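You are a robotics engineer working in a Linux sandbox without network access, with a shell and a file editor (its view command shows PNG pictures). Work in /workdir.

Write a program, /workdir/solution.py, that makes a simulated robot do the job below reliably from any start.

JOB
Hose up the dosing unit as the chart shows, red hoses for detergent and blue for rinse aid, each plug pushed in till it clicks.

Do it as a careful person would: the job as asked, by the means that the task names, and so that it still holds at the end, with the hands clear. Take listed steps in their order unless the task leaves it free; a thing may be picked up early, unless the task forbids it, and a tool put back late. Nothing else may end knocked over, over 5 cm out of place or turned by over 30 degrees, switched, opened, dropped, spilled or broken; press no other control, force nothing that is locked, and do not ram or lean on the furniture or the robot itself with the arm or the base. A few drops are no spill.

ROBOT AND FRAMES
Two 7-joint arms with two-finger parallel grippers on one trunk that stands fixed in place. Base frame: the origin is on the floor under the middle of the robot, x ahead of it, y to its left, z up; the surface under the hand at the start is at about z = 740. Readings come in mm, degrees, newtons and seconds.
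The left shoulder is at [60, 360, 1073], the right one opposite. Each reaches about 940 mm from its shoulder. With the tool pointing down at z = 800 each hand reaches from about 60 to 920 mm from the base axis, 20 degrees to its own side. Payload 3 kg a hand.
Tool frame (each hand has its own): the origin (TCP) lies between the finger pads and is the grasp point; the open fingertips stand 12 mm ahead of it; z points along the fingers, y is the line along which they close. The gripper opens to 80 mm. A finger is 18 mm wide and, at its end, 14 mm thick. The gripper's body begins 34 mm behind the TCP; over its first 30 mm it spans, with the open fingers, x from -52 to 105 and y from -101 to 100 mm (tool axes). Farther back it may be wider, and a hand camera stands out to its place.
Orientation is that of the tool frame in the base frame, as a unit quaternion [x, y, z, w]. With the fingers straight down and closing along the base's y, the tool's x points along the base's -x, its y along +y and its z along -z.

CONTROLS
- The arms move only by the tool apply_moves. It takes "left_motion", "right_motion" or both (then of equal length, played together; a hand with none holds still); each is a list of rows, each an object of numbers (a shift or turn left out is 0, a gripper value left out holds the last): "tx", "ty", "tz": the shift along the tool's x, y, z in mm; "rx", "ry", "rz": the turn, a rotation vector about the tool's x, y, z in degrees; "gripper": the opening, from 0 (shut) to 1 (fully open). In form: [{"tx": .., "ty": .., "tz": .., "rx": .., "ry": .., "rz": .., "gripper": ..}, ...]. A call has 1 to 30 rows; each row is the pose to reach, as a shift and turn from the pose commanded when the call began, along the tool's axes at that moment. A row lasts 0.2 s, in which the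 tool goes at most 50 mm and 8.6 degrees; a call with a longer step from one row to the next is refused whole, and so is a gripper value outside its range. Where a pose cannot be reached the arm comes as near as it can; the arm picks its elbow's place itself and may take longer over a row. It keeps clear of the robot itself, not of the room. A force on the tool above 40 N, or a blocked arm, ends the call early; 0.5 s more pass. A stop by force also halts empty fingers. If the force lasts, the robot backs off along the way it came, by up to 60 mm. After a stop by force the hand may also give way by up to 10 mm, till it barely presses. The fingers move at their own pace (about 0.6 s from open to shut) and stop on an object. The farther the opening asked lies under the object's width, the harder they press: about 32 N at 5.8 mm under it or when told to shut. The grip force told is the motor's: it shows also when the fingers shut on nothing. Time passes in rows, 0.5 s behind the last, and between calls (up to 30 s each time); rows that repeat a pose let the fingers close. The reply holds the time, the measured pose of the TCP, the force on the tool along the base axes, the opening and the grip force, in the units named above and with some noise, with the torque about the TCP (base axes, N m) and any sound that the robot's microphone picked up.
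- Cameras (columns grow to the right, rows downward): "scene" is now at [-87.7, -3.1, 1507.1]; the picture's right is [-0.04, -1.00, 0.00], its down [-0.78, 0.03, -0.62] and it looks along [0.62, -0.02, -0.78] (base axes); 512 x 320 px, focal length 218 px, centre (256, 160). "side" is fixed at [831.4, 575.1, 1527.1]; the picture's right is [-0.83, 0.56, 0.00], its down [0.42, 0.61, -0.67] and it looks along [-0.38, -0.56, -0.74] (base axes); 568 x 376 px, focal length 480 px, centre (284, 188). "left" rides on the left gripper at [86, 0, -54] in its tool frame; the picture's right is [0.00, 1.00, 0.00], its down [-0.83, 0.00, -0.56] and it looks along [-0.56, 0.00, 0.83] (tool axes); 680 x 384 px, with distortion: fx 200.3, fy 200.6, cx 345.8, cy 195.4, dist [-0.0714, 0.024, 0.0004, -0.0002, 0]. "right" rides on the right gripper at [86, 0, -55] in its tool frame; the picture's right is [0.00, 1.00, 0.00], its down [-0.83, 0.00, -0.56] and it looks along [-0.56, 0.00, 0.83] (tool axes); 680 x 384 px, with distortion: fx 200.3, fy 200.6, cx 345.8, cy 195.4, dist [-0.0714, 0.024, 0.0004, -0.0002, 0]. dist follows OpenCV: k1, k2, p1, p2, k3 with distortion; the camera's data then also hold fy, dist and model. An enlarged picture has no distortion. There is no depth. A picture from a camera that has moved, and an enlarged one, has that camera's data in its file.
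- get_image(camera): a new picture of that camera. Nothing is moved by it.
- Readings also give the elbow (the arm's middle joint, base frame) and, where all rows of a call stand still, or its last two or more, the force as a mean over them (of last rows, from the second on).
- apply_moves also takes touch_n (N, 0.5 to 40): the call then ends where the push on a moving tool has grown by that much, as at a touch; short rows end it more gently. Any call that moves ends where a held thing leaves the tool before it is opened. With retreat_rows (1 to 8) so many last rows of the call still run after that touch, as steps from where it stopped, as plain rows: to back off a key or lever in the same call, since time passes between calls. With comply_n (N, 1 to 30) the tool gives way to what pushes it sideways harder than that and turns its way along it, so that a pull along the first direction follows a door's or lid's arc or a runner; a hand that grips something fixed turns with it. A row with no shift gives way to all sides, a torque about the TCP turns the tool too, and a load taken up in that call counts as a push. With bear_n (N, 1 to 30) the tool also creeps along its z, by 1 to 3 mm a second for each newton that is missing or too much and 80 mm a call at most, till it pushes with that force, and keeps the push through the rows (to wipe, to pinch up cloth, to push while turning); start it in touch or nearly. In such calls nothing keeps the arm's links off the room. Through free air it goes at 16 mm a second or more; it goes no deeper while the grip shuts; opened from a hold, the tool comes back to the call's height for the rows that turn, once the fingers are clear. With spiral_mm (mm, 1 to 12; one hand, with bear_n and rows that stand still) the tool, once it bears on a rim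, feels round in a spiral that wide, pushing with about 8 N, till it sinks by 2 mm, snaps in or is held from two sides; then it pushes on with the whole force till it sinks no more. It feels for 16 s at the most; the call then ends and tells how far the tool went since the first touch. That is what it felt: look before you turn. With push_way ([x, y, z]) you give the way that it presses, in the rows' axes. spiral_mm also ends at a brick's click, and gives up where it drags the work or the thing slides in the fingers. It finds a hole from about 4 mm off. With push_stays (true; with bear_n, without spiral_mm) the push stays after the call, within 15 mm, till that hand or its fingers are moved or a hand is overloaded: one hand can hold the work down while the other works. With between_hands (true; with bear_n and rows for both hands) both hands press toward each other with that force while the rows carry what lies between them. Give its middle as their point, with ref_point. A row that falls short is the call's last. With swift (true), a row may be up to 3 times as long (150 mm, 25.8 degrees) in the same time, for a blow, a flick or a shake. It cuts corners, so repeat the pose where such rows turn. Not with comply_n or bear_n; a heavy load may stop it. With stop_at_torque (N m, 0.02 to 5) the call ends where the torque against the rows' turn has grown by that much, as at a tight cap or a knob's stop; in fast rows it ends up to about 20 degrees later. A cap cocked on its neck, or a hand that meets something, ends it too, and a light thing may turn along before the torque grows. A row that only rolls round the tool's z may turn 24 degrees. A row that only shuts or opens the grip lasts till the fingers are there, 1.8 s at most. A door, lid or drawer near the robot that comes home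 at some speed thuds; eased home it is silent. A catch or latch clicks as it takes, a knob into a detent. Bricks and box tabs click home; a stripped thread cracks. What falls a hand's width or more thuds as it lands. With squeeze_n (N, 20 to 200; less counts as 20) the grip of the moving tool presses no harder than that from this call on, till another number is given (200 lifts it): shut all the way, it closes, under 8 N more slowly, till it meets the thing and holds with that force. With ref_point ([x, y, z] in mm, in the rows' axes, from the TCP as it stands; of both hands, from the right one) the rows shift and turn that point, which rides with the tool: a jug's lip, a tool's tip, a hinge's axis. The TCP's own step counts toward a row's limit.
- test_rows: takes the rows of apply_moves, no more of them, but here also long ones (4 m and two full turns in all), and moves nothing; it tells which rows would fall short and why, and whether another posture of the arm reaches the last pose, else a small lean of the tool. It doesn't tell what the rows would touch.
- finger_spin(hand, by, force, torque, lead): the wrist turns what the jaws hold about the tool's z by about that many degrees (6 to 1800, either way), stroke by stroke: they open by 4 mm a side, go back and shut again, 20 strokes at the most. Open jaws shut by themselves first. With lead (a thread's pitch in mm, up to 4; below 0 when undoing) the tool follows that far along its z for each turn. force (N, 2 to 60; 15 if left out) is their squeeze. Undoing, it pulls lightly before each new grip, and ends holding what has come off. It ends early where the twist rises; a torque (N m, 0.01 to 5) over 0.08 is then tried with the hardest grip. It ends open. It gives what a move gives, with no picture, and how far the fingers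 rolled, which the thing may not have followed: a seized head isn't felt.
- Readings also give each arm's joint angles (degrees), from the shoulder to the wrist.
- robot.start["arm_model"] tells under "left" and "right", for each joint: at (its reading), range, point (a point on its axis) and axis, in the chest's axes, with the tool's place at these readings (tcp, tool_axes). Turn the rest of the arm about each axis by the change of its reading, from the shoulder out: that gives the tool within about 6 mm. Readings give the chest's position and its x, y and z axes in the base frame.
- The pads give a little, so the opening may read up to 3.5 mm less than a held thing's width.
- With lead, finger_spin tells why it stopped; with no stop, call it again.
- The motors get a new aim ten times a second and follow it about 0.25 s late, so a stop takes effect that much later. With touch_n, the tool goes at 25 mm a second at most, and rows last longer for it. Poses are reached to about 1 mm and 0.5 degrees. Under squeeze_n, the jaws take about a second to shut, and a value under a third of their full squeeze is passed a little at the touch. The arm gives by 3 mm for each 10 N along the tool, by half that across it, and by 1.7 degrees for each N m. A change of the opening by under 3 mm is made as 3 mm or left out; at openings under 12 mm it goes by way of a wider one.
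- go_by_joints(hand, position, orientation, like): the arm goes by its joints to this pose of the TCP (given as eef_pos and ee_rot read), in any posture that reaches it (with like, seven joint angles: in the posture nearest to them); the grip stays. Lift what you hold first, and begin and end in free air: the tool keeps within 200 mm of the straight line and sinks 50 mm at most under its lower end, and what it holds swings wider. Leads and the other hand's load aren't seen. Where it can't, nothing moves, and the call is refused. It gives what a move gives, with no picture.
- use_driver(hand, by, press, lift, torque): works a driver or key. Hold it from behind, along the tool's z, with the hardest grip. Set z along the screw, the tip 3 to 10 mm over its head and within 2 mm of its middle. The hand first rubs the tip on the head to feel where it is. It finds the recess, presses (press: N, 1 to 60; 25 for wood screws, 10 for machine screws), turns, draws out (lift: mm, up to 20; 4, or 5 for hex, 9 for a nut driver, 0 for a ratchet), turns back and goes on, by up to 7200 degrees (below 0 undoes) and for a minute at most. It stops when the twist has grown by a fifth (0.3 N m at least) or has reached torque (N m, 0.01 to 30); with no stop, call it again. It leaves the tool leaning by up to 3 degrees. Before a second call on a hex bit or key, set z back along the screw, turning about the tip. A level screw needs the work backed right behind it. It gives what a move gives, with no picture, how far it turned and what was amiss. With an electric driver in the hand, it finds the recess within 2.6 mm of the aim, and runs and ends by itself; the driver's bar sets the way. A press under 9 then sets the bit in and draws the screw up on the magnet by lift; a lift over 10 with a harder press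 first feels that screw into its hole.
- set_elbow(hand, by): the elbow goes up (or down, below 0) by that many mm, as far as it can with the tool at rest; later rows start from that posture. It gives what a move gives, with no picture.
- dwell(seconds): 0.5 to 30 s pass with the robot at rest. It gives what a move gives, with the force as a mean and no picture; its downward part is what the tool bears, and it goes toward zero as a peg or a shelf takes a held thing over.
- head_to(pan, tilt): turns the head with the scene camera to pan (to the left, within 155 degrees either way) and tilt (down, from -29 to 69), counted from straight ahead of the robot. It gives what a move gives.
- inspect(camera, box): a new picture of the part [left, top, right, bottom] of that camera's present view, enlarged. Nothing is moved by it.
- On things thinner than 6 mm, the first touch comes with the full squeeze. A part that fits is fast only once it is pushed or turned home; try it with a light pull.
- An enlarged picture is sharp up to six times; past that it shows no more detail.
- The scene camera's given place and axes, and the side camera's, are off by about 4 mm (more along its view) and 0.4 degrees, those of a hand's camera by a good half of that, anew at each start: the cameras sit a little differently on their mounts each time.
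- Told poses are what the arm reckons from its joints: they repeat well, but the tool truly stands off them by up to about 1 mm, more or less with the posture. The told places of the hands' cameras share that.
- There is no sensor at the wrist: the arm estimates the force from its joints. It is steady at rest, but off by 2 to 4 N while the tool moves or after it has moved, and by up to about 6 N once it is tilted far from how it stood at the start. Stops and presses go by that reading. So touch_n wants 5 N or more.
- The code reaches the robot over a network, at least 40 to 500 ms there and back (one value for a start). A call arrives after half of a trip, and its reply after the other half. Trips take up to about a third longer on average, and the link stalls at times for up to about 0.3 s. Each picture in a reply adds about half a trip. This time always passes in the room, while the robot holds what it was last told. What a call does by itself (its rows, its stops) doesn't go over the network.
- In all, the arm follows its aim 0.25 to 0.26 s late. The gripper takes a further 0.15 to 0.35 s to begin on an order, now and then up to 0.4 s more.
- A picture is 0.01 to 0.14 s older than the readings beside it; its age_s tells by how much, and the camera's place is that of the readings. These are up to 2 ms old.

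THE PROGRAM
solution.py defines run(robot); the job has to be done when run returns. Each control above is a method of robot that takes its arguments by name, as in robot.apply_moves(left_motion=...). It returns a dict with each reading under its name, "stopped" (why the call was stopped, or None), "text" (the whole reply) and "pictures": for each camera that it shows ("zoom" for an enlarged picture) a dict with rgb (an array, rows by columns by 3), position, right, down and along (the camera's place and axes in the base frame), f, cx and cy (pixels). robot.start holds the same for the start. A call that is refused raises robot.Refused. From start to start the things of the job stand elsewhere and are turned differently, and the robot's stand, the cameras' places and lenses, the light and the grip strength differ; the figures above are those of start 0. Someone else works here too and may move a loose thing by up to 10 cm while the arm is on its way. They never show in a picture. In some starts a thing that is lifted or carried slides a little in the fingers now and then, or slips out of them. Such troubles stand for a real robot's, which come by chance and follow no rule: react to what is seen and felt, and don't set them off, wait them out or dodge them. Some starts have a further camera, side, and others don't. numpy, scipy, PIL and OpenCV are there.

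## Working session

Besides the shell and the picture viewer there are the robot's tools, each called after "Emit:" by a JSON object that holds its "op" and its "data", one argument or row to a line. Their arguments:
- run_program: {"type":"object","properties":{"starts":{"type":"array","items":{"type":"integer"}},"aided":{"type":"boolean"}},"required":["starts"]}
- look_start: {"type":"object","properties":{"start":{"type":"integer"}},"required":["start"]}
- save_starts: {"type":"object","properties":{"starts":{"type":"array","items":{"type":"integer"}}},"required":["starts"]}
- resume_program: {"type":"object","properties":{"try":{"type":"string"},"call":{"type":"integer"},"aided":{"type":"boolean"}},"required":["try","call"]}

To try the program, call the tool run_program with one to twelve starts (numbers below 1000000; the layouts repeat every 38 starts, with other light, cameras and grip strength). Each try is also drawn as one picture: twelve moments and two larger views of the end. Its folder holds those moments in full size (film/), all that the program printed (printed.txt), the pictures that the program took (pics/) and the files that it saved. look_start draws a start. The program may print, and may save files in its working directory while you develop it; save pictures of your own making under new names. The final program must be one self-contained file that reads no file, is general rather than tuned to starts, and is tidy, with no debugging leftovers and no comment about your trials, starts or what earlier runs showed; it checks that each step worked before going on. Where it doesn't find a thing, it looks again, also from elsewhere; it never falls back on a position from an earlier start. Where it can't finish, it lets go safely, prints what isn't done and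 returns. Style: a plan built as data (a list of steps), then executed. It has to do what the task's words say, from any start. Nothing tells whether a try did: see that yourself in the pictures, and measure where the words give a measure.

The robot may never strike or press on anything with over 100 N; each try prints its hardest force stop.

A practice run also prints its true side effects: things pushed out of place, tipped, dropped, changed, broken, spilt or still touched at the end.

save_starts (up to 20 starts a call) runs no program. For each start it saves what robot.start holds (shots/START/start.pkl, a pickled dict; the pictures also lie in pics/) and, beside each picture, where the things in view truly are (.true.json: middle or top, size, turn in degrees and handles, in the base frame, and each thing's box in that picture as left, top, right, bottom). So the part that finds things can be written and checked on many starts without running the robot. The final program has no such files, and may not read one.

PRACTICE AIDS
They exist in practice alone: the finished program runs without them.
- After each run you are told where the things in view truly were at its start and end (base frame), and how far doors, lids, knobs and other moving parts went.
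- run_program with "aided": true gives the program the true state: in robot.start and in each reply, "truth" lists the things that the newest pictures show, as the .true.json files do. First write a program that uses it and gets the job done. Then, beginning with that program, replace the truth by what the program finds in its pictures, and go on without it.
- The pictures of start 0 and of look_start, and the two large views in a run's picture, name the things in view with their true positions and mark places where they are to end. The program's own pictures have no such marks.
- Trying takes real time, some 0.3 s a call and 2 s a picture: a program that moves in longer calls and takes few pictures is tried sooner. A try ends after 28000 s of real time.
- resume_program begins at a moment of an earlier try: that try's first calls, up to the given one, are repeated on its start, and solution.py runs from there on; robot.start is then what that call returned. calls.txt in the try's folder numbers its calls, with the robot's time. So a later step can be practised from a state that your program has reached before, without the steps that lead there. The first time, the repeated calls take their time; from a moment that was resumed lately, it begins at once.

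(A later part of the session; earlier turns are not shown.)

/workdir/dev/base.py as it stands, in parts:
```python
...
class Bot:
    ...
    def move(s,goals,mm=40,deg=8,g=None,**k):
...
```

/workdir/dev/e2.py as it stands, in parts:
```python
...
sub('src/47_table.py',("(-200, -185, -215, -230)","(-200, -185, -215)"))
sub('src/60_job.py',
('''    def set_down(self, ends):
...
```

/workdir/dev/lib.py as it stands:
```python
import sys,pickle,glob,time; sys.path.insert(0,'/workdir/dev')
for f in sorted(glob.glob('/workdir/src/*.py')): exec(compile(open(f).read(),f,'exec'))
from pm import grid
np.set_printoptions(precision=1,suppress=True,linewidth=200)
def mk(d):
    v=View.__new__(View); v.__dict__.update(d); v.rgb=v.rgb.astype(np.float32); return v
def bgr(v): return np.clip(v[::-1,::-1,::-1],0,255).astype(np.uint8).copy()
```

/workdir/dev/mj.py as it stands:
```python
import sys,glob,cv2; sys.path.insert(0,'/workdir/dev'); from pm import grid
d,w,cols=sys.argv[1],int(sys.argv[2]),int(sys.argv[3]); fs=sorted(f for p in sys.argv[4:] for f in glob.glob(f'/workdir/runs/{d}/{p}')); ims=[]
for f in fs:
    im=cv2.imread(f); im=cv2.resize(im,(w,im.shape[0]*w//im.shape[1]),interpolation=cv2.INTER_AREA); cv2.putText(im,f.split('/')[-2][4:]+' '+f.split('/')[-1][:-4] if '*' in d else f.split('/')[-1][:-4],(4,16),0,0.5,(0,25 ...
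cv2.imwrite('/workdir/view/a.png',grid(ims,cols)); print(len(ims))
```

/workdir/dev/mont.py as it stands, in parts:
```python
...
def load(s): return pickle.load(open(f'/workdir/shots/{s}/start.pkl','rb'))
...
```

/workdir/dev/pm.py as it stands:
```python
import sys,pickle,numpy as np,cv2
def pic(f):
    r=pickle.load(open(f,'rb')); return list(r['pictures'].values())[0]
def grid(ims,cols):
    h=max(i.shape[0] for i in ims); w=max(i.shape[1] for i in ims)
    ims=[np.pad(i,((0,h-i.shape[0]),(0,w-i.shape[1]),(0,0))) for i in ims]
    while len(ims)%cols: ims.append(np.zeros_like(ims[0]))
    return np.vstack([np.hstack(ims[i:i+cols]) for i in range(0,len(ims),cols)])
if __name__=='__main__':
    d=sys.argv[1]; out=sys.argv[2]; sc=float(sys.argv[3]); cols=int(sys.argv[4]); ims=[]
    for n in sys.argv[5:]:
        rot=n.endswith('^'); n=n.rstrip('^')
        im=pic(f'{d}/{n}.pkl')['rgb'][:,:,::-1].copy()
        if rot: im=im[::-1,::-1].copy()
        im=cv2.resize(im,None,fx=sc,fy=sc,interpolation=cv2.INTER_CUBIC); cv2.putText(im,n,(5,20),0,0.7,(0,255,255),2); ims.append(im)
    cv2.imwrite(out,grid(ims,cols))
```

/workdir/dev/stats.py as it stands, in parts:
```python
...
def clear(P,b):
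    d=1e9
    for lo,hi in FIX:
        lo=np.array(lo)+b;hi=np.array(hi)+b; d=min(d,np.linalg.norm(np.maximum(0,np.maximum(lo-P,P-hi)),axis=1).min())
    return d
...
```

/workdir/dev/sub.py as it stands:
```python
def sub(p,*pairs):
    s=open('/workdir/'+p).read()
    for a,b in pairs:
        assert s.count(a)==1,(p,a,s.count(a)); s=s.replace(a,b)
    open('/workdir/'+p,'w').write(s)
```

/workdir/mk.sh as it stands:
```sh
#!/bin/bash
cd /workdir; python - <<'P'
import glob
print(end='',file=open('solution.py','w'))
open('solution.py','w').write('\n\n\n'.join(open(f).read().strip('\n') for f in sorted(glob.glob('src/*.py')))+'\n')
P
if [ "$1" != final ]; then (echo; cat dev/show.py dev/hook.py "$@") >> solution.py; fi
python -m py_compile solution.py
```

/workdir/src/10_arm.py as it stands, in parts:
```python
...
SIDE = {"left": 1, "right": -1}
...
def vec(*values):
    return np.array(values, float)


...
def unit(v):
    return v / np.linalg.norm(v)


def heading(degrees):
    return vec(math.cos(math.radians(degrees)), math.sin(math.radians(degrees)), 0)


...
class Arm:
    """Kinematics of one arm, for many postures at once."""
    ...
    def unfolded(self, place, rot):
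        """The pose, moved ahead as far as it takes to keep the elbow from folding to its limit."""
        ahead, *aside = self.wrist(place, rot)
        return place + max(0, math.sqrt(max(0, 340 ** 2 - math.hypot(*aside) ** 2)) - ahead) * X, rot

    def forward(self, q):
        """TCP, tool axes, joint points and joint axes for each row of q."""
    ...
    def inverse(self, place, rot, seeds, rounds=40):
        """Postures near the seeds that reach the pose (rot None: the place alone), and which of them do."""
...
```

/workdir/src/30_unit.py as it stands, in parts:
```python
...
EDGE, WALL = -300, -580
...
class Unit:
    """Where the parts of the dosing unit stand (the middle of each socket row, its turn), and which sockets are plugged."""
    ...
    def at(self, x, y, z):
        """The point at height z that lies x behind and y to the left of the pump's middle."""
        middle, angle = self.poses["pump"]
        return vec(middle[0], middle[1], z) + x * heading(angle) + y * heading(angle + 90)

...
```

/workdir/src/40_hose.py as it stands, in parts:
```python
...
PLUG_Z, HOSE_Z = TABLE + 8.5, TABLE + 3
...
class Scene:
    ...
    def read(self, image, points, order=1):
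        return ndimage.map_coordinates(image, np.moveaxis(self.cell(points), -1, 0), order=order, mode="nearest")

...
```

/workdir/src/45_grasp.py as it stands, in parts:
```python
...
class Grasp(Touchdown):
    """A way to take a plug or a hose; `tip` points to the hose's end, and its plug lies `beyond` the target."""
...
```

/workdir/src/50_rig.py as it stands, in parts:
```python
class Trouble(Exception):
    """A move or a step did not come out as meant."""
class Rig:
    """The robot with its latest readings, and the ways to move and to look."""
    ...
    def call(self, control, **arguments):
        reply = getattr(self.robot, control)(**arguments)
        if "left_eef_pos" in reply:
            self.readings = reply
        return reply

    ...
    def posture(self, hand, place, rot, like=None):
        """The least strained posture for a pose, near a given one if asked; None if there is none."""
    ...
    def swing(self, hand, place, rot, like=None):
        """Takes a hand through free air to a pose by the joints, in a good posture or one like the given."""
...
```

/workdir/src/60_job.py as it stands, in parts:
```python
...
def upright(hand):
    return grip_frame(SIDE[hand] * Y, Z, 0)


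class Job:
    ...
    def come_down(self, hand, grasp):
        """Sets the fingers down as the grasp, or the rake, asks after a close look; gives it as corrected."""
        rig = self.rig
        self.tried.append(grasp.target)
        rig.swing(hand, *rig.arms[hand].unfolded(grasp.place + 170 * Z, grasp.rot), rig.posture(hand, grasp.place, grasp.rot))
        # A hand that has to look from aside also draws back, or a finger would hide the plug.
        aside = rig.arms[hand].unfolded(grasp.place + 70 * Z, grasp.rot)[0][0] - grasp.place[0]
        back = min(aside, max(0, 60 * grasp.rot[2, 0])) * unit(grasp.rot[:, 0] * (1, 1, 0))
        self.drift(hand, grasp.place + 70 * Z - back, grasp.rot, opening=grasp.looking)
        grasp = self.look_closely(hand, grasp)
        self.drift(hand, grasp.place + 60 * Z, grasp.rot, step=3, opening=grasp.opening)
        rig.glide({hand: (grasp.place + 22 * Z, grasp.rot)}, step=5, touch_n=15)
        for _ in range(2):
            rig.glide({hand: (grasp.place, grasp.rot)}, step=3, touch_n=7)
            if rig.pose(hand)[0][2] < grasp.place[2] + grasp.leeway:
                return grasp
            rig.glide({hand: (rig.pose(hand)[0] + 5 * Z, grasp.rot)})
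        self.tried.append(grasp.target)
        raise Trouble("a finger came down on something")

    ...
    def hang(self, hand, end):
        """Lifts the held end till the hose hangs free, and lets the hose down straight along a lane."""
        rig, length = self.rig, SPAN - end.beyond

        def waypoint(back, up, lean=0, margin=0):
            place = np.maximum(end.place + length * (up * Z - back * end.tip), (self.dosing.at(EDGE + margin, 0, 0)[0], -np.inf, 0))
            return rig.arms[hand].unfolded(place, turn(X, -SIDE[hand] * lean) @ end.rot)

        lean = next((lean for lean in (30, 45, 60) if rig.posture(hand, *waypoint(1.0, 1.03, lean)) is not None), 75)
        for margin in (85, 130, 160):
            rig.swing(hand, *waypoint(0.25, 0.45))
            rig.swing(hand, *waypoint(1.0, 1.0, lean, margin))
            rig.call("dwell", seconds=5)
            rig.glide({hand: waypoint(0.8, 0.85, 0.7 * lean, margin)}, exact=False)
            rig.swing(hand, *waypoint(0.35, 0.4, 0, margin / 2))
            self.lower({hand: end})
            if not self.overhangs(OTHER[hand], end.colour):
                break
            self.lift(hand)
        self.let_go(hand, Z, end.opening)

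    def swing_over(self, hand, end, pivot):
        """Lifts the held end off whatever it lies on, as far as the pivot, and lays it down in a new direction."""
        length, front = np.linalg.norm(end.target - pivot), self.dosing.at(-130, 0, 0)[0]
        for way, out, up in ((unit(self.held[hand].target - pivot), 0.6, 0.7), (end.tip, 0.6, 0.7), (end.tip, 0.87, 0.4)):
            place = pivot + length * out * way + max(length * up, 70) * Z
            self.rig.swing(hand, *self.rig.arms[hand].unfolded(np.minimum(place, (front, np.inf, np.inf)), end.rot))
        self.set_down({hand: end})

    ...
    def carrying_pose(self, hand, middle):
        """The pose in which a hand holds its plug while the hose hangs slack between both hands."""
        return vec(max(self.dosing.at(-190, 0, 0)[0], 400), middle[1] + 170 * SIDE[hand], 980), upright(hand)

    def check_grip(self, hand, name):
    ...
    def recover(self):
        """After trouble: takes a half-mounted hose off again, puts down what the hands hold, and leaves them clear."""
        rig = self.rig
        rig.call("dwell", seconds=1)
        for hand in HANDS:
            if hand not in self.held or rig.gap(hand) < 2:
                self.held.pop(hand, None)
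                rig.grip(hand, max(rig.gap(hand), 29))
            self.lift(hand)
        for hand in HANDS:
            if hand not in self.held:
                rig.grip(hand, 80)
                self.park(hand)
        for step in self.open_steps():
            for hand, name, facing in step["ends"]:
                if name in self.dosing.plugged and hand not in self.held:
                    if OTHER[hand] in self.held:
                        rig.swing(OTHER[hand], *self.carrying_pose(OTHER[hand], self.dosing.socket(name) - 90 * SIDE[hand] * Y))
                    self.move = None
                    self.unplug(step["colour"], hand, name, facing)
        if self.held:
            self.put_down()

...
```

```bash
cd /workdir && cat src/10_arm.py | sed -n 20,106p; sed -n 8,16p src/30_unit.py; python - <<'E'
exec(open('/workdir/dev/lib.py').read())
st=pickle.load(open('shots/0/start.pkl','rb')); a=Arm(st,'right')
for q in ([-43,15,33,155,36,18,-136],[-41,-7,39,159,44,35,-132],[-5,15,2,160,71,20,-168]):
    print(a.forward(np.array([q],float))[2][0][[1,3,5]], a.forward(np.array([q],float))[0])
E
grep -l blocked runs/02*/log.txt; python dev/mj.py '025_start258' 900 2 'd06_trouble.jpg' 'd05_top.jpg'
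```

```text
def vec(*values):
    return np.array(values, float)


X, Y, Z = np.eye(3)


def unit(v):
    return v / np.linalg.norm(v)


def heading(degrees):
    return vec(math.cos(math.radians(degrees)), math.sin(math.radians(degrees)), 0)


def turn(axis, degrees):
    return Rotation.from_rotvec(unit(axis) * degrees, degrees=True).as_matrix()


def grip_frame(tip, up, slant):
    """Tool axes on a plug that points along `tip`; the fingers lean towards the tip by `slant`."""
    up = unit(up - tip * (up @ tip))
    s, c = math.sin(math.radians(slant)), math.cos(math.radians(slant))
    z, x = tip * s - up * c, tip * c + up * s
    return np.column_stack([x, np.cross(z, x), z])


DOWN = grip_frame(-X, Z, 0)


class Arm:
    """Kinematics of one arm, for many postures at once."""

    def __init__(self, start, hand):
        model = start["arm_model"][hand]
        chest, axes = np.array(start["chest position"]), np.array(start["chest axes"])
        self.home = np.array(model["at"], float)
        self.low, self.high = np.array(model["range"], float).T
        self.points = np.array(model["point"]) @ axes + chest
        self.axes = np.array([unit(a) for a in np.array(model["axis"]) @ axes])
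        self.tcp = np.array(model["tcp"]) @ axes + chest
        self.tool = (np.array(model["tool_axes"]) @ axes).T
        self.skew = np.array([np.cross(a, -np.eye(3)) for a in self.axes])

    def wrist(self, place, rot):
        """About where the wrist is at a pose, counted from the shoulder."""
        return place - 210 * rot[:, 2] - self.points[0]

    def unfolded(self, place, rot):
        """The pose, moved ahead as far as it takes to keep the elbow from folding to its limit."""
        ahead, *aside = self.wrist(place, rot)
        return place + max(0, math.sqrt(max(0, 340 ** 2 - math.hypot(*aside) ** 2)) - ahead) * X, rot

    def forward(self, q):
        """TCP, tool axes, joint points and joint axes for each row of q."""
        angle = np.radians(np.atleast_2d(q) - self.home)
        rot, shift = np.tile(np.eye(3), (len(angle), 1, 1)), np.zeros((len(angle), 3))
        points, axes = [], []
        for i, k in enumerate(self.skew):
            a = angle[:, i, None, None]
            points.append(rot @ self.points[i] + shift)
            axes.append(rot @ self.axes[i])
            rot = rot @ (np.eye(3) + np.sin(a) * k + (1 - np.cos(a)) * (k @ k))
            shift = points[-1] - rot @ self.points[i]
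        return rot @ self.tcp + shift, rot @ self.tool, np.stack(points, 1), np.stack(axes, 1)

    def jacobian(self, q):
        tcp, rot, points, axes = self.forward(q)
        return tcp, rot, np.concatenate([np.cross(axes, tcp[:, None] - points) / 300, axes], 2).transpose(0, 2, 1)

    def inverse(self, place, rot, seeds, rounds=40):
        """Postures near the seeds that reach the pose (rot None: the place alone), and which of them do."""
        q = np.array(seeds, float).reshape(-1, 7)
        for _ in range(rounds):
            tcp, now, jac = self.jacobian(q)
            error = (place - tcp) / 300
            if rot is None:
                jac = jac[:, :3]
            else:
                error = np.hstack([error, Rotation.from_matrix(rot @ now.transpose(0, 2, 1)).as_rotvec()])
            damped = jac @ jac.transpose(0, 2, 1) + 1e-3 * np.eye(error.shape[1])
            step = (jac.transpose(0, 2, 1) @ np.linalg.solve(damped, error[..., None]))[..., 0]
            step *= 0.5 / np.maximum(0.5, np.abs(step).max(1, keepdims=True))
            q = np.clip(q + np.degrees(step), self.low + 4, self.high - 4)
        return q, np.abs(error).max(1) < 2e-3


    "block": dict(z=785, sockets={"BOILER": 48, "TANK": -48},
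                  boxes=[(-40, 27, -74, 74, 785), (-10, 10, -10, 10, 811), (-6, 6, -6, 6, 823)]),
}
# About the pump's middle: the table's front edge, and the parts tray, the strip with the chart and the side wall.
EDGE, WALL = -300, -580
SURROUNDINGS = [(-275, 100, 422, 700, 825), (85, 200, -350, 450, 1070), (-500, 200, WALL - 100, WALL, 1500)]


def ring_mean(image, inner, outer, step):
[[  60.3 -360.  1073. ]
 [ 199.7 -428.4 1360.4]
 [ 368.9 -409.6 1006.4]] [[ 434.8 -403.1  791.4]]
[[  60.3 -360.  1073. ]
 [ 113.3 -337.2 1394.5]
 [ 357.1 -370.1 1088.3]] [[ 425.7 -356.7  874.5]]
[[  60.3 -360.  1073. ]
 [ 221.4 -371.1 1357. ]
 [ 337.1 -373.9  981.6]] [[ 360.1 -384.4  758.1]]
runs/022_start59/log.txt
runs/025_start258/log.txt
2
```

View /workdir/view/a.png

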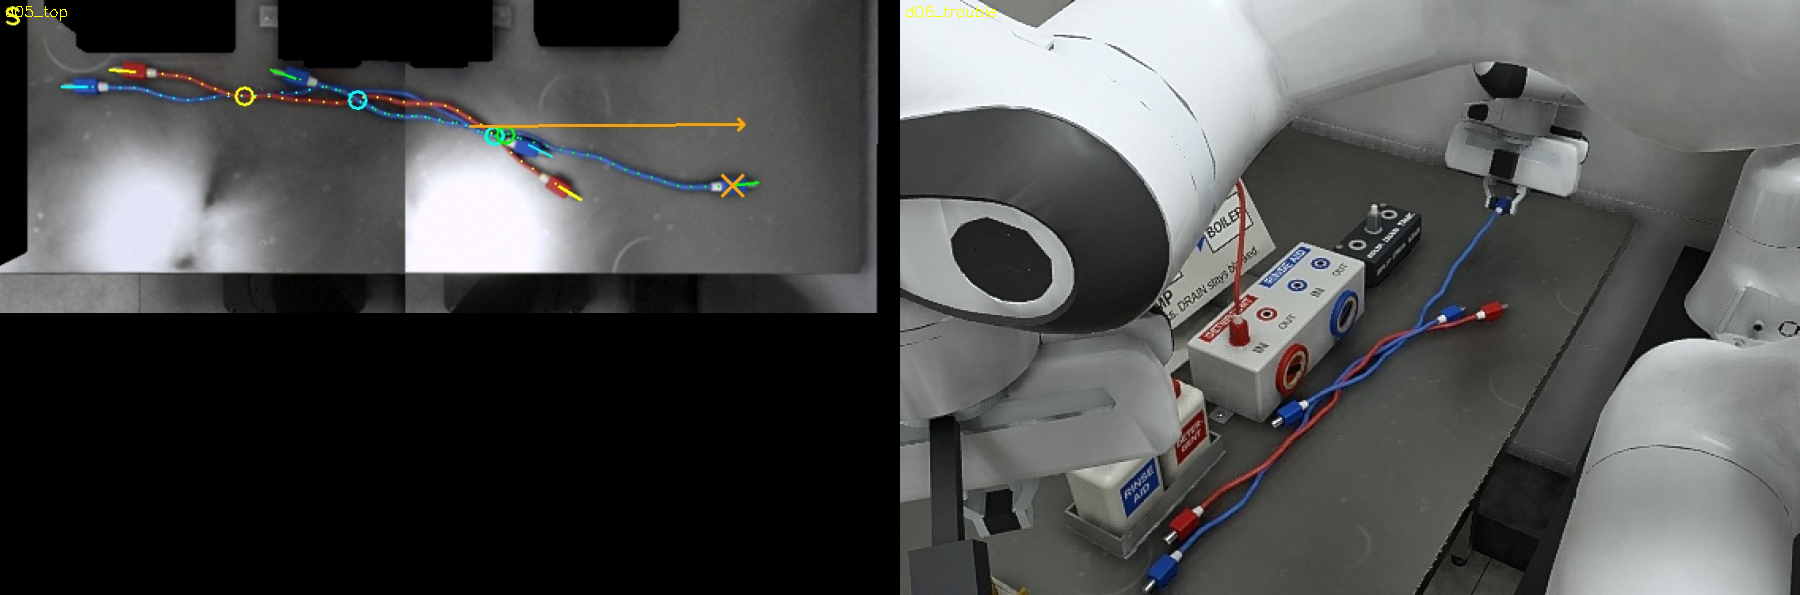

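```bash
cd /workdir && cat > dev/el.py <<'E'
exec(open('/workdir/dev/lib.py').read())
import re
st=pickle.load(open('shots/0/start.pkl','rb')); a=Arm(st,'right'); R=[]
for d in sorted(glob.glob('runs/%s'%sys.argv[1])):
    wall=Unit(pickle.load(open(d+'/s01.pkl','rb'))[1]).at(0,WALL,0)[1]; ph=''; Q=[];I=[]
    for l in open(d+'/log.txt'):
        if not l.startswith(' '): ph=l.split()[0] if l.split() else ph
        m=re.search(r'#(\d+) \S+ (\w+).* r \[(.*?)\] q\[(.*?)\]',l)
        if m: Q.append(list(map(float,m[4].split()))); I.append((d[5:],ph,m[1],m[2],m[3]))
    P=a.forward(np.array(Q))[2]
    R+=[(p[3,1]-wall,p[5,1]-wall,i) for p,i in zip(P,I)]
for k in(0,1):
    seen=set(); print('elbow' if k==0 else 'wrist')
    for r in sorted(R,key=lambda r:r[k]):
        if (r[2][:2]) not in seen and len(seen)<9: seen.add(r[2][:2]); print('  %.0f %.0f'%r[:2],*r[2])
E
python dev/el.py '02[1345]_*'
```

```text
elbow
  132 151 025_start258 swing_over 174 apply  423.6 -395.8  787.2
  136 155 025_start258 let_go 212 apply  423.6 -398.8  756.7
  141 182 021_start51 look_closely 442 apply  400.4 -363.9  979.3
  141 182 024_start182 look_closely 459 apply  399.9 -363.3  980. 
  142 182 021_start50 look_closely 409 apply  398.9 -363.1  980.2
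  142 178 024_start127 look_closely 1003 apply  400.2 -364.3  979.9
  142 178 025_start203 look_closely 322 apply  400.6 -363.2  980.5
  143 182 021_start55 look_closely 201 apply  401.1 -362.5  980. 
  143 182 021_start53 look_closely 419 apply  399.5 -363.4  980.5
wrist
  149 117 024_start114 swing_over 446 apply  373.7 -406.9  754.5
  149 117 024_start114 let_go 447 apply  373.4 -406.8  754.4
  147 125 025_start258 let_go 397 apply  409.  -403.5  755.3
  149 130 025_start258 swing_over 396 apply  409.  -403.4  755.1
  149 133 023_start76 swing_over 496 apply  433.  -397.4  754. 
  171 134 023_start107 swing_over 192 apply  364.1 -392.6  754.9
  156 134 023_start76 let_go 556 apply  402.2 -409.7  754. 
  168 135 023_start107 let_go 193 apply  364.3 -392.9  755. 
  162 137 024_start114 look_closely 495 apply  375.5 -400.8  775.9
```

```bash
cd /workdir && python - <<'E'
exec(open('dev/sub.py').read())
sub('src/60_job.py',
('''        self.tried.append(grasp.target)
        raise Trouble("a finger came down on something")''','''        raise Trouble("a finger came down on something")'''),
('''        rig.call("dwell", seconds=1)
''','''        rig.call("dwell", seconds=1)
        self.tried += self.tried[-1:]
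        if self.move and self.move.pivot is not None:
            self.move = self.move._replace(end=self.move.grasp)
'''),
('''        """After trouble: takes a half-mounted hose off again, puts down what the hands hold, and leaves them clear."""''',
'''        """After trouble: takes a half-mounted hose off again, puts back what the hands hold, and leaves them clear."""'''),
('''        length, front = np.linalg.norm(end.target - pivot), self.dosing.at(-130, 0, 0)[0]
        for way, out, up in ((unit(self.held[hand].target - pivot), 0.6, 0.7), (end.tip, 0.6, 0.7), (end.tip, 0.87, 0.4)):
            place = pivot + length * out * way + max(length * up, 70) * Z
            self.rig.swing(hand, *self.rig.arms[hand].unfolded(np.minimum(place, (front, np.inf, np.inf)), end.rot))
''','''        rig, length, front = self.rig, np.linalg.norm(end.target - pivot), self.dosing.at(-130, 0, 0)[0]
        last = rig.posture(hand, end.place, end.rot)
        for towards, out, up, like in ((self.held[hand], 0.6, 0.7, None), (end, 0.6, 0.7, None), (end, 0.87, 0.4, last)):
            place = pivot + length * out * unit(towards.target - pivot) + max(length * up, 70) * Z
            rig.swing(hand, *rig.arms[hand].unfolded(np.minimum(place, (front, np.inf, np.inf)), end.rot), like)
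'''),
('''            rig.swing(hand, *waypoint(0.35, 0.4, 0, margin / 2))
''','''            rig.swing(hand, *waypoint(0.35, 0.4, 0, margin / 2), rig.posture(hand, end.place, end.rot))
'''),
('''        return vec(max(self.dosing.at(-190, 0, 0)[0], 400), middle[1] + 170 * SIDE[hand], 980), upright(hand)
''','''        left = max(middle[1] + 170 * SIDE[hand], self.rig.wall + 235)
        return vec(max(self.dosing.at(-190, 0, 0)[0], 400), left, 980), upright(hand)
'''))
E
./mk.sh dev/x1.py; python - <<'E'
exec(open('/workdir/dev/lib.py').read())
st=pickle.load(open('shots/0/start.pkl','rb'))
class R: start=st
rig=Rig(R); a=rig.arms['right']; rig.wall=-560
for x,y,sl,ang in ((423,-398,-20,-90),(374,-407,0,-100),(409,-404,0,-85),(300,-405,20,-110),(433,-397,40,-80)):
    e=Grasp('red',vec(x,y,PLUG_Z),heading(ang),17,sl); last=rig.posture('right',e.place,e.rot); out=[]
    for like in (None,last):
        p,r=a.unfolded(e.place+vec(0,40,110),e.rot); q=rig.posture('right',p,r,like)
        for s in np.linspace(0,1,8): q=a.inverse(p+(e.place-p)*s,r,q,8)[0][0]
        P=a.forward(q)[2][0]; out.append((q.round(),(P[[3,5],1]+560).round()))
    print(x,y,sl,(a.forward(last)[2][0][[3,5],1]+560).round(),*out)
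E
```

```text
423 -398 -20 [263. 170.] (array([ -45.,   23.,   34.,  155.,   33.,   12., -136.]), array([ 99., 150.])) (array([  14.,   21.,  -19.,  150.,   69.,   29., -160.]), array([219., 169.]))
374 -407 0 [365. 236.] (array([-16.,  19.,  -4., 163., -50.,  -2., -50.]), array([144., 110.])) (array([  71.,   39.,  -56.,  157.,   92.,   32., -151.]), array([400., 236.]))
409 -404 0 [268. 229.] (array([-21.,  20.,   4., 158., -40.,   2., -72.]), array([140., 122.])) (array([  -7.,   19.,    0.,  161.,    3.,   -0., -104.]), array([179., 170.]))
300 -405 20 [408. 278.] (array([-22.,  13.,   8., 166., -82.,  22.,  -2.]), array([154., 145.])) (array([ -99.,  -38.,  132.,  167.,   78.,   16., -114.]), array([426., 280.]))
433 -397 40 [244. 226.] (array([ 12.,  22.,  -7., 149., -83.,  37., -15.]), array([230., 226.])) (array([ 19.,  23., -14., 149., -81.,  35., -16.]), array([245., 226.]))
```

```bash
cd /workdir && sed -i 's/(end, 0.6, 0.7, None), (end, 0.87, 0.4, last)/(end, 0.6, 0.7, last), (end, 0.87, 0.4, last)/' src/60_job.py && ./mk.sh dev/x1.py && grep -n "0.6, 0.7" src/60_job.py
```

```text
190:        for towards, out, up, like in ((self.held[hand], 0.6, 0.7, None), (end, 0.6, 0.7, last), (end, 0.87, 0.4, last)):
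```

Emit:
{"op": "run_program", "data": {
  "starts": [334,228,115,116,117,119,120,121,122,123]
}}

```text
start 334: the program ran to its end; ended at 932 s after 592 calls; force stops 0; side effects: none; picture: runs/026_start334/film.png
truly, at the start (base frame, mm): red hose middle [281.0, 117.0, 744.0]; red hose plug middle [278.0, 381.0, 748.0], turned -61.0 degrees; red hose plug middle [285.0, -146.0, 748.0], turned -78.0 degrees; blue hose middle [455.0, -114.0, 745.0]; blue hose plug middle [481.0, 139.0, 749.0], turned 72.0 degrees; blue hose plug middle [449.0, -370.0, 748.0], turned -130.0 degrees; red hose middle [453.0, 57.0, 748.0]; red hose plug middle [483.0, 314.0, 748.0], turned 44.0 degrees; red hose plug middle [365.0, -169.0, 748.0], turned 33.0 degrees; blue hose middle [461.0, 109.0, 745.0]; blue hose plug middle [467.0, 370.0, 748.0], turned -92.0 degrees; blue hose plug middle [422.0, -145.0, 750.0], turned 68.0 degrees; blanking plug middle [558.0, -235.0, 798.0], turned 90.0 degrees; hose chart middle [740.0, 109.0, 903.0], turned -93.0 degrees; stacking post middle [378.0, 480.0, 785.0], turned 90.0 degrees
truly, at the end (base frame, mm): red hose middle [566.0, 144.0, 984.0]; red hose plug middle [550.0, 245.0, 875.0], turned 145.0 degrees; red hose plug middle [548.0, 110.0, 838.0], turned -10.0 degrees; blue hose middle [623.0, -149.0, 918.0]; blue hose plug middle [548.0, -70.0, 838.0], turned -175.0 degrees; blue hose plug middle [558.0, -187.0, 798.0], turned 25.0 degrees; red hose middle [593.0, -124.0, 914.0]; red hose plug middle [548.0, 54.0, 838.0], turned 95.0 degrees; red hose plug middle [558.0, -283.0, 798.0], turned 35.0 degrees; blue hose middle [547.0, 143.0, 962.0]; blue hose plug middle [550.0, 325.0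, 875.0], turned 53.0 degrees; blue hose plug middle [548.0, -14.0, 838.0], turned -10.0 degrees; blanking plug middle [558.0, -235.0, 798.0], turned 90.0 degrees; hose chart middle [740.0, 109.0, 903.0], turned -93.0 degrees; stacking post middle [378.0, 480.0, 785.0], turned 90.0 degrees
Trying anew: a plug has shifted in the fingers.
All four hoses have clicked in and are seen in their sockets.
0!0RSSSRSSS1H3H2

start 228: the program ran to its end; ended at 967 s after 612 calls; force stops 0; side effects: none; picture: runs/026_start228/film.png
truly, at the start (base frame, mm): red hose middle [409.0, 113.0, 744.0]; red hose plug middle [397.0, 377.0, 748.0], turned -74.0 degrees; red hose plug middle [423.0, -151.0, 748.0], turned -95.0 degrees; blue hose middle [440.0, -25.0, 744.0]; blue hose plug middle [451.0, 239.0, 748.0], turned 14.0 degrees; blue hose plug middle [419.0, -287.0, 748.0], turned 49.0 degrees; red hose middle [525.0, -100.0, 746.0]; red hose plug middle [538.0, 162.0, 749.0], turned 83.0 degrees; red hose plug middle [516.0, -361.0, 748.0], turned -9.0 degrees; blue hose middle [519.0, 47.0, 746.0]; blue hose plug middle [554.0, 307.0, 748.0], turned 157.0 degrees; blue hose plug middle [481.0, -212.0, 748.0], turned 30.0 degrees; blanking plug middle [658.0, -235.0, 798.0], turned 90.0 degrees; stacking post middle [478.0, 480.0, 785.0], turned 90.0 degrees; hose chart middle [846.0, 19.0, 903.0], turned -105.0 degrees; stacking post middle [478.0, 538.0, 785.0], turned 90.0 degrees
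truly, at the end (base frame, mm): red hose middle [672.0, 144.0, 983.0]; red hose plug middle [650.0, 245.0, 875.0], turned 145.0 degrees; red hose plug middle [648.0, 110.0, 838.0], turned -10.0 degrees; blue hose middle [695.0, -157.0, 940.0]; blue hose plug middle [648.0, -70.0, 838.0], turned -175.0 degrees; blue hose plug middle [658.0, -187.0, 798.0], turned 25.0 degrees; red hose middle [664.0, -129.0, 927.0]; red hose plug middle [648.0, 54.0, 838.0], turned -175.0 degrees; red hose plug middle [658.0, -283.0, 798.0], turned 36.0 degrees; blue hose middle [660.0, 140.0, 964.0]; blue hose plug middle [650.0, 325.0, 875.0], turned 142.0 degrees; blue hose plug middle [648.0, -14.0, 838.0], turned -10.0 degrees; blanking plug middle [659.0, -235.0, 798.0], turned 90.0 degrees; hose chart middle [846.0, 19.0, 903.0], turned -105.0 degrees; stacking post middle [478.0, 480.0, 785.0], turned 90.0 degrees
All four hoses have clicked in and are seen in their sockets.
10RSSSSSRSSSSSS23

start 115: the program ran to its end; ended at 619 s after 361 calls; force stops 0; side effects: none; picture: runs/026_start115/film.png
truly, at the start (base frame, mm): red hose middle [335.0, 150.0, 747.0]; red hose plug middle [286.0, 376.0, 748.0], turned -65.0 degrees; red hose plug middle [293.0, -31.0, 754.0], turned 32.0 degrees; blue hose middle [305.0, -10.0, 745.0]; blue hose plug middle [343.0, 247.0, 748.0], turned 74.0 degrees; blue hose plug middle [317.0, -273.0, 748.0], turned 41.0 degrees; red hose middle [438.0, -160.0, 745.0]; red hose plug middle [446.0, 97.0, 749.0], turned 76.0 degrees; red hose plug middle [458.0, -421.0, 748.0], turned 85.0 degrees; blue hose middle [454.0, -64.0, 752.0]; blue hose plug middle [412.0, 193.0, 748.0], turned -59.0 degrees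; blue hose plug middle [530.0, -311.0, 796.0], turned -66.0 degrees; hose chart middle [755.0, 5.0, 903.0], turned -86.0 degrees; blanking plug middle [558.0, -285.0, 798.0], turned 90.0 degrees
truly, at the end (base frame, mm): red hose middle [585.0, 70.0, 954.0]; red hose plug middle [550.0, 195.0, 875.0], turned 145.0 degrees; red hose plug middle [548.0, 60.0, 838.0], turned -10.0 degrees; blue hose middle [603.0, -204.0, 936.0]; blue hose plug middle [548.0, -120.0, 838.0], turned -175.0 degrees; blue hose plug middle [558.0, -237.0, 798.0], turned 25.0 degrees; red hose middle [579.0, -174.0, 924.0]; red hose plug middle [548.0, 4.0, 838.0], turned -175.0 degrees; red hose plug middle [558.0, -333.0, 798.0], turned 36.0 degrees; blue hose middle [586.0, 88.0, 955.0]; blue hose plug middle [550.0, 275.0, 875.0], turned 141.0 degrees; blue hose plug middle [548.0, -64.0, 838.0], turned -99.0 degrees; blanking plug middle [558.0, -285.0, 798.0], turned 90.0 degrees; hose chart middle [755.0, 5.0, 903.0], turned -86.0 degrees; stacking post middle [378.0, 430.0, 785.0], turned 90.0 degrees
All four hoses have clicked in and are seen in their sockets.
S10HH23

start 116: the program ran to its end; ended at 495 s after 352 calls; force stops 0; side effects: none; picture: runs/026_start116/film.png
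truly, at the start (base frame, mm): red hose middle [366.0, 19.0, 746.0]; red hose plug middle [406.0, 280.0, 748.0], turned 45.0 degrees; red hose plug middle [329.0, -242.0, 748.0], turned 9.0 degrees; blue hose middle [361.0, -93.0, 745.0]; blue hose plug middle [390.0, 157.0, 751.0], turned -22.0 degrees; blue hose plug middle [336.0, -345.0, 748.0], turned 136.0 degrees; red hose middle [475.0, -117.0, 744.0]; red hose plug middle [497.0, 146.0, 748.0], turned -64.0 degrees; red hose plug middle [452.0, -380.0, 748.0], turned -128.0 degrees; blue hose middle [457.0, -40.0, 744.0]; blue hose plug middle [467.0, 223.0, 748.0], turned -64.0 degrees; blue hose plug middle [448.0, -304.0, 748.0], turned -43.0 degrees; blanking plug middle [608.0, -285.0, 798.0], turned 90.0 degrees; stacking post middle [428.0, 430.0, 785.0], turned 90.0 degrees; stacking post middle [428.0, 488.0, 785.0], turned 90.0 degrees; orange marker peg middle [370.0, 459.0, 767.0], turned 90.0 degrees
truly, at the end (base frame, mm): red hose middle [611.0, 93.0, 985.0]; red hose plug middle [600.0, 195.0, 875.0], turned 145.0 degrees; red hose plug middle [597.0, 60.0, 838.0], turned -10.0 degrees; blue hose middle [657.0, -203.0, 933.0]; blue hose plug middle [598.0, -120.0, 838.0], turned -175.0 degrees; blue hose plug middle [608.0, -237.0, 798.0], turned 25.0 degrees; red hose middle [632.0, -176.0, 923.0]; red hose plug middle [597.0, 4.0, 838.0], turned -175.0 degrees; red hose plug middle [608.0, -333.0, 798.0], turned 35.0 degrees; blue hose middle [601.0, 90.0, 966.0]; blue hose plug middle [600.0, 275.0, 875.0], turned 141.0 degrees; blue hose plug middle [598.0, -64.0, 838.0], turned -10.0 degrees; blanking plug middle [608.0, -285.0, 798.0], turned 90.0 degrees; hose chart middle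 [835.0, 39.0, 903.0], turned -90.0 degrees; stacking post middle [428.0, 430.0, 785.0], turned 90.0 degrees
All four hoses have clicked in and are seen in their sockets.
S01H3S2

start 117: the program ran to its end; ended at 639 s after 346 calls; force stops 0; side effects: none; picture: runs/026_start117/film.png
truly, at the start (base frame, mm): red hose middle [296.0, 122.0, 744.0]; red hose plug middle [313.0, 385.0, 748.0], turned -65.0 degrees; red hose plug middle [280.0, -141.0, 748.0], turned -83.0 degrees; blue hose middle [368.0, -53.0, 744.0]; blue hose plug middle [346.0, 209.0, 748.0], turned -57.0 degrees; blue hose plug middle [391.0, -316.0, 748.0], turned -74.0 degrees; red hose middle [432.0, -29.0, 744.0]; red hose plug middle [433.0, 235.0, 748.0], turned -62.0 degrees; red hose plug middle [431.0, -292.0, 748.0], turned -79.0 degrees; blue hose middle [479.0, -44.0, 744.0]; blue hose plug middle [469.0, 219.0, 748.0], turned -60.0 degrees; blue hose plug middle [488.0, -307.0, 748.0], turned -77.0 degrees; blanking plug middle [558.0, -235.0, 798.0], turned 90.0 degrees; stacking post middle [378.0, 480.0, 785.0], turned 90.0 degrees; hose chart middle [775.0, 84.0, 903.0], turned -79.0 degrees; stacking post middle [378.0, 538.0, 785.0], turned 90.0 degrees
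truly, at the end (base frame, mm): red hose middle [583.0, 142.0, 979.0]; red hose plug middle [550.0, 245.0, 875.0], turned 145.0 degrees; red hose plug middle [548.0, 110.0, 838.0], turned -10.0 degrees; blue hose middle [618.0, -152.0, 923.0]; blue hose plug middle [548.0, -70.0, 838.0], turned -175.0 degrees; blue hose plug middle [558.0, -187.0, 798.0], turned 25.0 degrees; red hose middle [591.0, -126.0, 918.0]; red hose plug middle [548.0, 54.0, 838.0], turned -175.0 degrees; red hose plug middle [558.0, -283.0, 798.0], turned 35.0 degrees; blue hose middle [569.0, 139.0, 961.0]; blue hose plug middle [550.0, 325.0, 875.0], turned 142.0 degrees; blue hose plug middle [549.0, -14.0, 838.0], turned -10.0 degrees; blanking plug middle [558.0, -235.0, 798.0], turned 90.0 degrees; hose chart middle [775.0, 84.0, 903.0], turned -79.0 degrees; stacking post middle [378.0, 480.0, 785.0], turned 90.0 degrees
All four hoses have clicked in and are seen in their sockets.
01H3RH2

start 119: the program ran to its end; ended at 555 s after 372 calls; force stops 0; side effects: none; picture: runs/026_start119/film.png
truly, at the start (base frame, mm): red hose middle [306.0, -48.0, 746.0]; red hose plug middle [297.0, 191.0, 748.0], turned -157.0 degrees; red hose plug middle [398.0, -289.0, 748.0], turned 25.0 degrees; blue hose middle [328.0, 9.0, 744.0]; blue hose plug middle [326.0, 271.0, 748.0], turned 5.0 degrees; blue hose plug middle [336.0, -255.0, 748.0], turned 65.0 degrees; red hose middle [492.0, -108.0, 744.0]; red hose plug middle [491.0, 156.0, 748.0], turned -34.0 degrees; red hose plug middle [489.0, -371.0, 748.0], turned -56.0 degrees; blue hose middle [467.0, -3.0, 744.0]; blue hose plug middle [482.0, 260.0, 748.0], turned -82.0 degrees; blue hose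 plug middle [462.0, -267.0, 748.0], turned -86.0 degrees; blanking plug middle [558.0, -235.0, 798.0], turned 90.0 degrees; cross divider middle [585.0, 567.0, 771.0], turned -90.0 degrees; cross divider middle [535.0, 567.0, 771.0], turned -90.0 degrees; stacking post middle [378.0, 480.0, 785.0], turned 90.0 degrees
truly, at the end (base frame, mm): red hose middle [576.0, 144.0, 982.0]; red hose plug middle [550.0, 245.0, 875.0], turned 145.0 degrees; red hose plug middle [548.0, 110.0, 838.0], turned -10.0 degrees; blue hose middle [618.0, -151.0, 924.0]; blue hose plug middle [548.0, -70.0, 838.0], turned -174.0 degrees; blue hose plug middle [558.0, -187.0, 798.0], turned 25.0 degrees; red hose middle [590.0, -125.0, 919.0]; red hose plug middle [548.0, 54.0, 838.0], turned -175.0 degrees; red hose plug middle [558.0, -283.0, 798.0], turned 36.0 degrees; blue hose middle [555.0, 145.0, 961.0]; blue hose plug middle [550.0, 325.0, 875.0], turned 52.0 degrees; blue hose plug middle [549.0, -14.0, 838.0], turned -9.0 degrees; blanking plug middle [558.0, -235.0, 798.0], turned 90.0 degrees; stacking post middle [378.0, 480.0, 785.0], turned 90.0 degrees; hose chart middle [775.0, -14.0, 903.0], turned -102.0 degrees
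All four hoses have clicked in and are seen in their sockets.
S01H3RH2

start 120: the program ran to its end; ended at 492 s after 330 calls; force stops 0; side effects: none; picture: runs/026_start120/film.png
truly, at the start (base frame, mm): red hose middle [342.0, 44.0, 744.0]; red hose plug middle [328.0, 308.0, 748.0], turned -31.0 degrees; red hose plug middle [361.0, -218.0, 748.0], turned -48.0 degrees; blue hose middle [381.0, -88.0, 744.0]; blue hose plug middle [393.0, 176.0, 748.0], turned -91.0 degrees; blue hose plug middle [356.0, -350.0, 748.0], turned -103.0 degrees; red hose middle [444.0, -132.0, 746.0]; red hose plug middle [515.0, 121.0, 748.0], turned 36.0 degrees; red hose plug middle [415.0, -392.0, 748.0], turned 18.0 degrees; blue hose middle [482.0, -63.0, 744.0]; blue hose plug middle [507.0, 199.0, 748.0], turned -83.0 degrees; blue hose plug middle [475.0, -326.0, 748.0], turned -75.0 degrees; blanking plug middle [608.0, -285.0, 798.0], turned 90.0 degrees; hose chart middle [812.0, 81.0, 903.0], turned -95.0 degrees; stacking post middle [428.0, 430.0, 785.0], turned 90.0 degrees; stacking post middle [428.0, 488.0, 785.0], turned 90.0 degrees
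truly, at the end (base frame, mm): red hose middle [628.0, 93.0, 981.0]; red hose plug middle [600.0, 195.0, 875.0], turned 145.0 degrees; red hose plug middle [598.0, 60.0, 838.0], turned -10.0 degrees; blue hose middle [666.0, -202.0, 926.0]; blue hose plug middle [598.0, -120.0, 838.0], turned -175.0 degrees; blue hose plug middle [608.0, -237.0, 798.0], turned 25.0 degrees; red hose middle [639.0, -175.0, 920.0]; red hose plug middle [598.0, 4.0, 838.0], turned -175.0 degrees; red hose plug middle [608.0, -333.0, 798.0], turned 36.0 degrees; blue hose middle [615.0, 89.0, 962.0]; blue hose plug middle [600.0, 275.0, 875.0], turned 141.0 degrees; blue hose plug middle [598.0, -64.0, 838.0], turned -9.0 degrees; blanking plug middle [608.0, -285.0, 798.0], turned 90.0 degrees; hose chart middle [812.0, 81.0, 903.0], turned -95.0 degrees; stacking post middle [428.0, 430.0, 785.0], turned 90.0 degrees
All four hoses have clicked in and are seen in their sockets.
10H3H2

start 121: the program ran to its end; ended at 554 s after 381 calls; force stops 0; side effects: none; picture: runs/026_start121/film.png
truly, at the start (base frame, mm): red hose middle [305.0, 51.0, 744.0]; red hose plug middle [304.0, 314.0, 748.0], turned -62.0 degrees; red hose plug middle [306.0, -213.0, 748.0], turned -79.0 degrees; blue hose middle [353.0, -58.0, 744.0]; blue hose plug middle [331.0, 204.0, 748.0], turned -57.0 degrees; blue hose plug middle [375.0, -321.0, 748.0], turned -74.0 degrees; red hose middle [477.0, -148.0, 744.0]; red hose plug middle [453.0, 115.0, 748.0], turned -56.0 degrees; red hose plug middle [500.0, -410.0, 748.0], turned -74.0 degrees; blue hose middle [434.0, 25.0, 744.0]; blue hose plug middle [473.0, 285.0, 748.0], turned -92.0 degrees; blue hose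 plug middle [394.0, -236.0, 748.0], turned -100.0 degrees; blanking plug middle [558.0, -285.0, 798.0], turned 90.0 degrees; hose chart middle [774.0, 76.0, 903.0], turned -86.0 degrees
truly, at the end (base frame, mm): red hose middle [597.0, 94.0, 970.0]; red hose plug middle [550.0, 195.0, 875.0], turned 145.0 degrees; red hose plug middle [548.0, 60.0, 838.0], turned -10.0 degrees; blue hose middle [615.0, -200.0, 927.0]; blue hose plug middle [548.0, -120.0, 838.0], turned -175.0 degrees; blue hose plug middle [558.0, -237.0, 798.0], turned 25.0 degrees; red hose middle [590.0, -173.0, 921.0]; red hose plug middle [548.0, 4.0, 838.0], turned -176.0 degrees; red hose plug middle [558.0, -333.0, 798.0], turned 35.0 degrees; blue hose middle [579.0, 90.0, 956.0]; blue hose plug middle [550.0, 275.0, 875.0], turned 142.0 degrees; blue hose plug middle [548.0, -64.0, 838.0], turned -10.0 degrees; blanking plug middle [558.0, -285.0, 798.0], turned 90.0 degrees; hose chart middle [774.0, 76.0, 903.0], turned -86.0 degrees; stacking post middle [378.0, 430.0, 785.0], turned 90.0 degrees
Trying anew: stopped (right hand): the held thing left the tool.
All four hoses have clicked in and are seen in their sockets.
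01H2H3!3

start 122: the program ran to its end; ended at 471 s after 336 calls; force stops 0; side effects: none; picture: runs/026_start122/film.png
truly, at the start (base frame, mm): red hose middle [400.0, -29.0, 744.0]; red hose plug middle [407.0, 234.0, 748.0], turned -63.0 degrees; red hose plug middle [393.0, -293.0, 748.0], turned -81.0 degrees; blue hose middle [458.0, -178.0, 744.0]; blue hose plug middle [443.0, 85.0, 748.0], turned -59.0 degrees; blue hose plug middle [472.0, -441.0, 748.0], turned -76.0 degrees; red hose middle [586.0, -186.0, 744.0]; red hose plug middle [568.0, 77.0, 748.0], turned -80.0 degrees; red hose plug middle [613.0, -449.0, 748.0], turned -75.0 degrees; blue hose middle [559.0, -98.0, 744.0]; blue hose plug middle [557.0, 166.0, 748.0], turned -59.0 degrees; blue hose plug middle [561.0, -361.0, 748.0], turned -71.0 degrees; blanking plug middle [658.0, -285.0, 798.0], turned 90.0 degrees; hose chart middle [833.0, -110.0, 903.0], turned -82.0 degrees; stacking post middle [478.0, 430.0, 785.0], turned 90.0 degrees; stacking post middle [478.0, 488.0, 785.0], turned 90.0 degrees
truly, at the end (base frame, mm): red hose middle [680.0, 93.0, 980.0]; red hose plug middle [650.0, 195.0, 875.0], turned 144.0 degrees; red hose plug middle [648.0, 60.0, 838.0], turned -9.0 degrees; blue hose middle [717.0, -202.0, 925.0]; blue hose plug middle [648.0, -120.0, 838.0], turned -175.0 degrees; blue hose plug middle [658.0, -237.0, 798.0], turned 25.0 degrees; red hose middle [690.0, -175.0, 919.0]; red hose plug middle [648.0, 4.0, 838.0], turned -175.0 degrees; red hose plug middle [658.0, -333.0, 798.0], turned 35.0 degrees; blue hose middle [667.0, 89.0, 963.0]; blue hose plug middle [650.0, 275.0, 875.0], turned 141.0 degrees;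 blue hose plug middle [649.0, -64.0, 838.0], turned -10.0 degrees; blanking plug middle [659.0, -285.0, 798.0], turned 90.0 degrees; hose chart middle [833.0, -110.0, 903.0], turned -82.0 degrees; stacking post middle [478.0, 430.0, 785.0], turned 90.0 degrees
All four hoses have clicked in and are seen in their sockets.
01H3H2

start 123: the program ran to its end; ended at 667 s after 369 calls; force stops 0; side effects: none; picture: runs/026_start123/film.png
truly, at the start (base frame, mm): red hose middle [279.0, 40.0, 744.0]; red hose plug middle [283.0, 304.0, 748.0], turned -63.0 degrees; red hose plug middle [276.0, -223.0, 748.0], turned -80.0 degrees; blue hose middle [349.0, -46.0, 744.0]; blue hose plug middle [338.0, 218.0, 748.0], turned -87.0 degrees; blue hose plug middle [374.0, -310.0, 748.0], turned -79.0 degrees; red hose middle [471.0, -83.0, 744.0]; red hose plug middle [458.0, 180.0, 748.0], turned -59.0 degrees; red hose plug middle [484.0, -346.0, 748.0], turned -76.0 degrees; blue hose middle [403.0, 137.0, 744.0]; blue hose plug middle [420.0, 399.0, 748.0], turned -1.0 degrees; blue hose plug middle [386.0, -126.0, 748.0], turned 16.0 degrees; hose chart middle [718.0, 13.0, 903.0], turned -100.0 degrees; blanking plug middle [558.0, -235.0, 798.0], turned 90.0 degrees; stacking post middle [378.0, 480.0, 785.0], turned 90.0 degrees; cross divider middle [585.0, 567.0, 771.0], turned -90.0 degrees
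truly, at the end (base frame, mm): red hose middle [586.0, 143.0, 977.0]; red hose plug middle [550.0, 245.0, 875.0], turned 145.0 degrees; red hose plug middle [548.0, 110.0, 838.0], turned -10.0 degrees; blue hose middle [593.0, -157.0, 940.0]; blue hose plug middle [548.0, -70.0, 838.0], turned -176.0 degrees; blue hose plug middle [558.0, -187.0, 798.0], turned 25.0 degrees; red hose middle [571.0, -124.0, 923.0]; red hose plug middle [548.0, 54.0, 838.0], turned 95.0 degrees; red hose plug middle [558.0, -283.0, 798.0], turned 35.0 degrees; blue hose middle [571.0, 140.0, 961.0]; blue hose plug middle [550.0, 325.0, 875.0], turned 142.0 degrees; blue hose plug middle [548.0, -14.0, 838.0], turned -10.0 degrees; blanking plug middle [558.0, -235.0, 798.0], turned 90.0 degrees; hose chart middle [718.0, 13.0, 903.0], turned -100.0 degrees; stacking post middle [378.0, 480.0, 785.0], turned 90.0 degrees
Trying anew: a plug has shifted in the fingers.
All four hoses have clicked in and are seen in their sockets.
01!1H2H3
```

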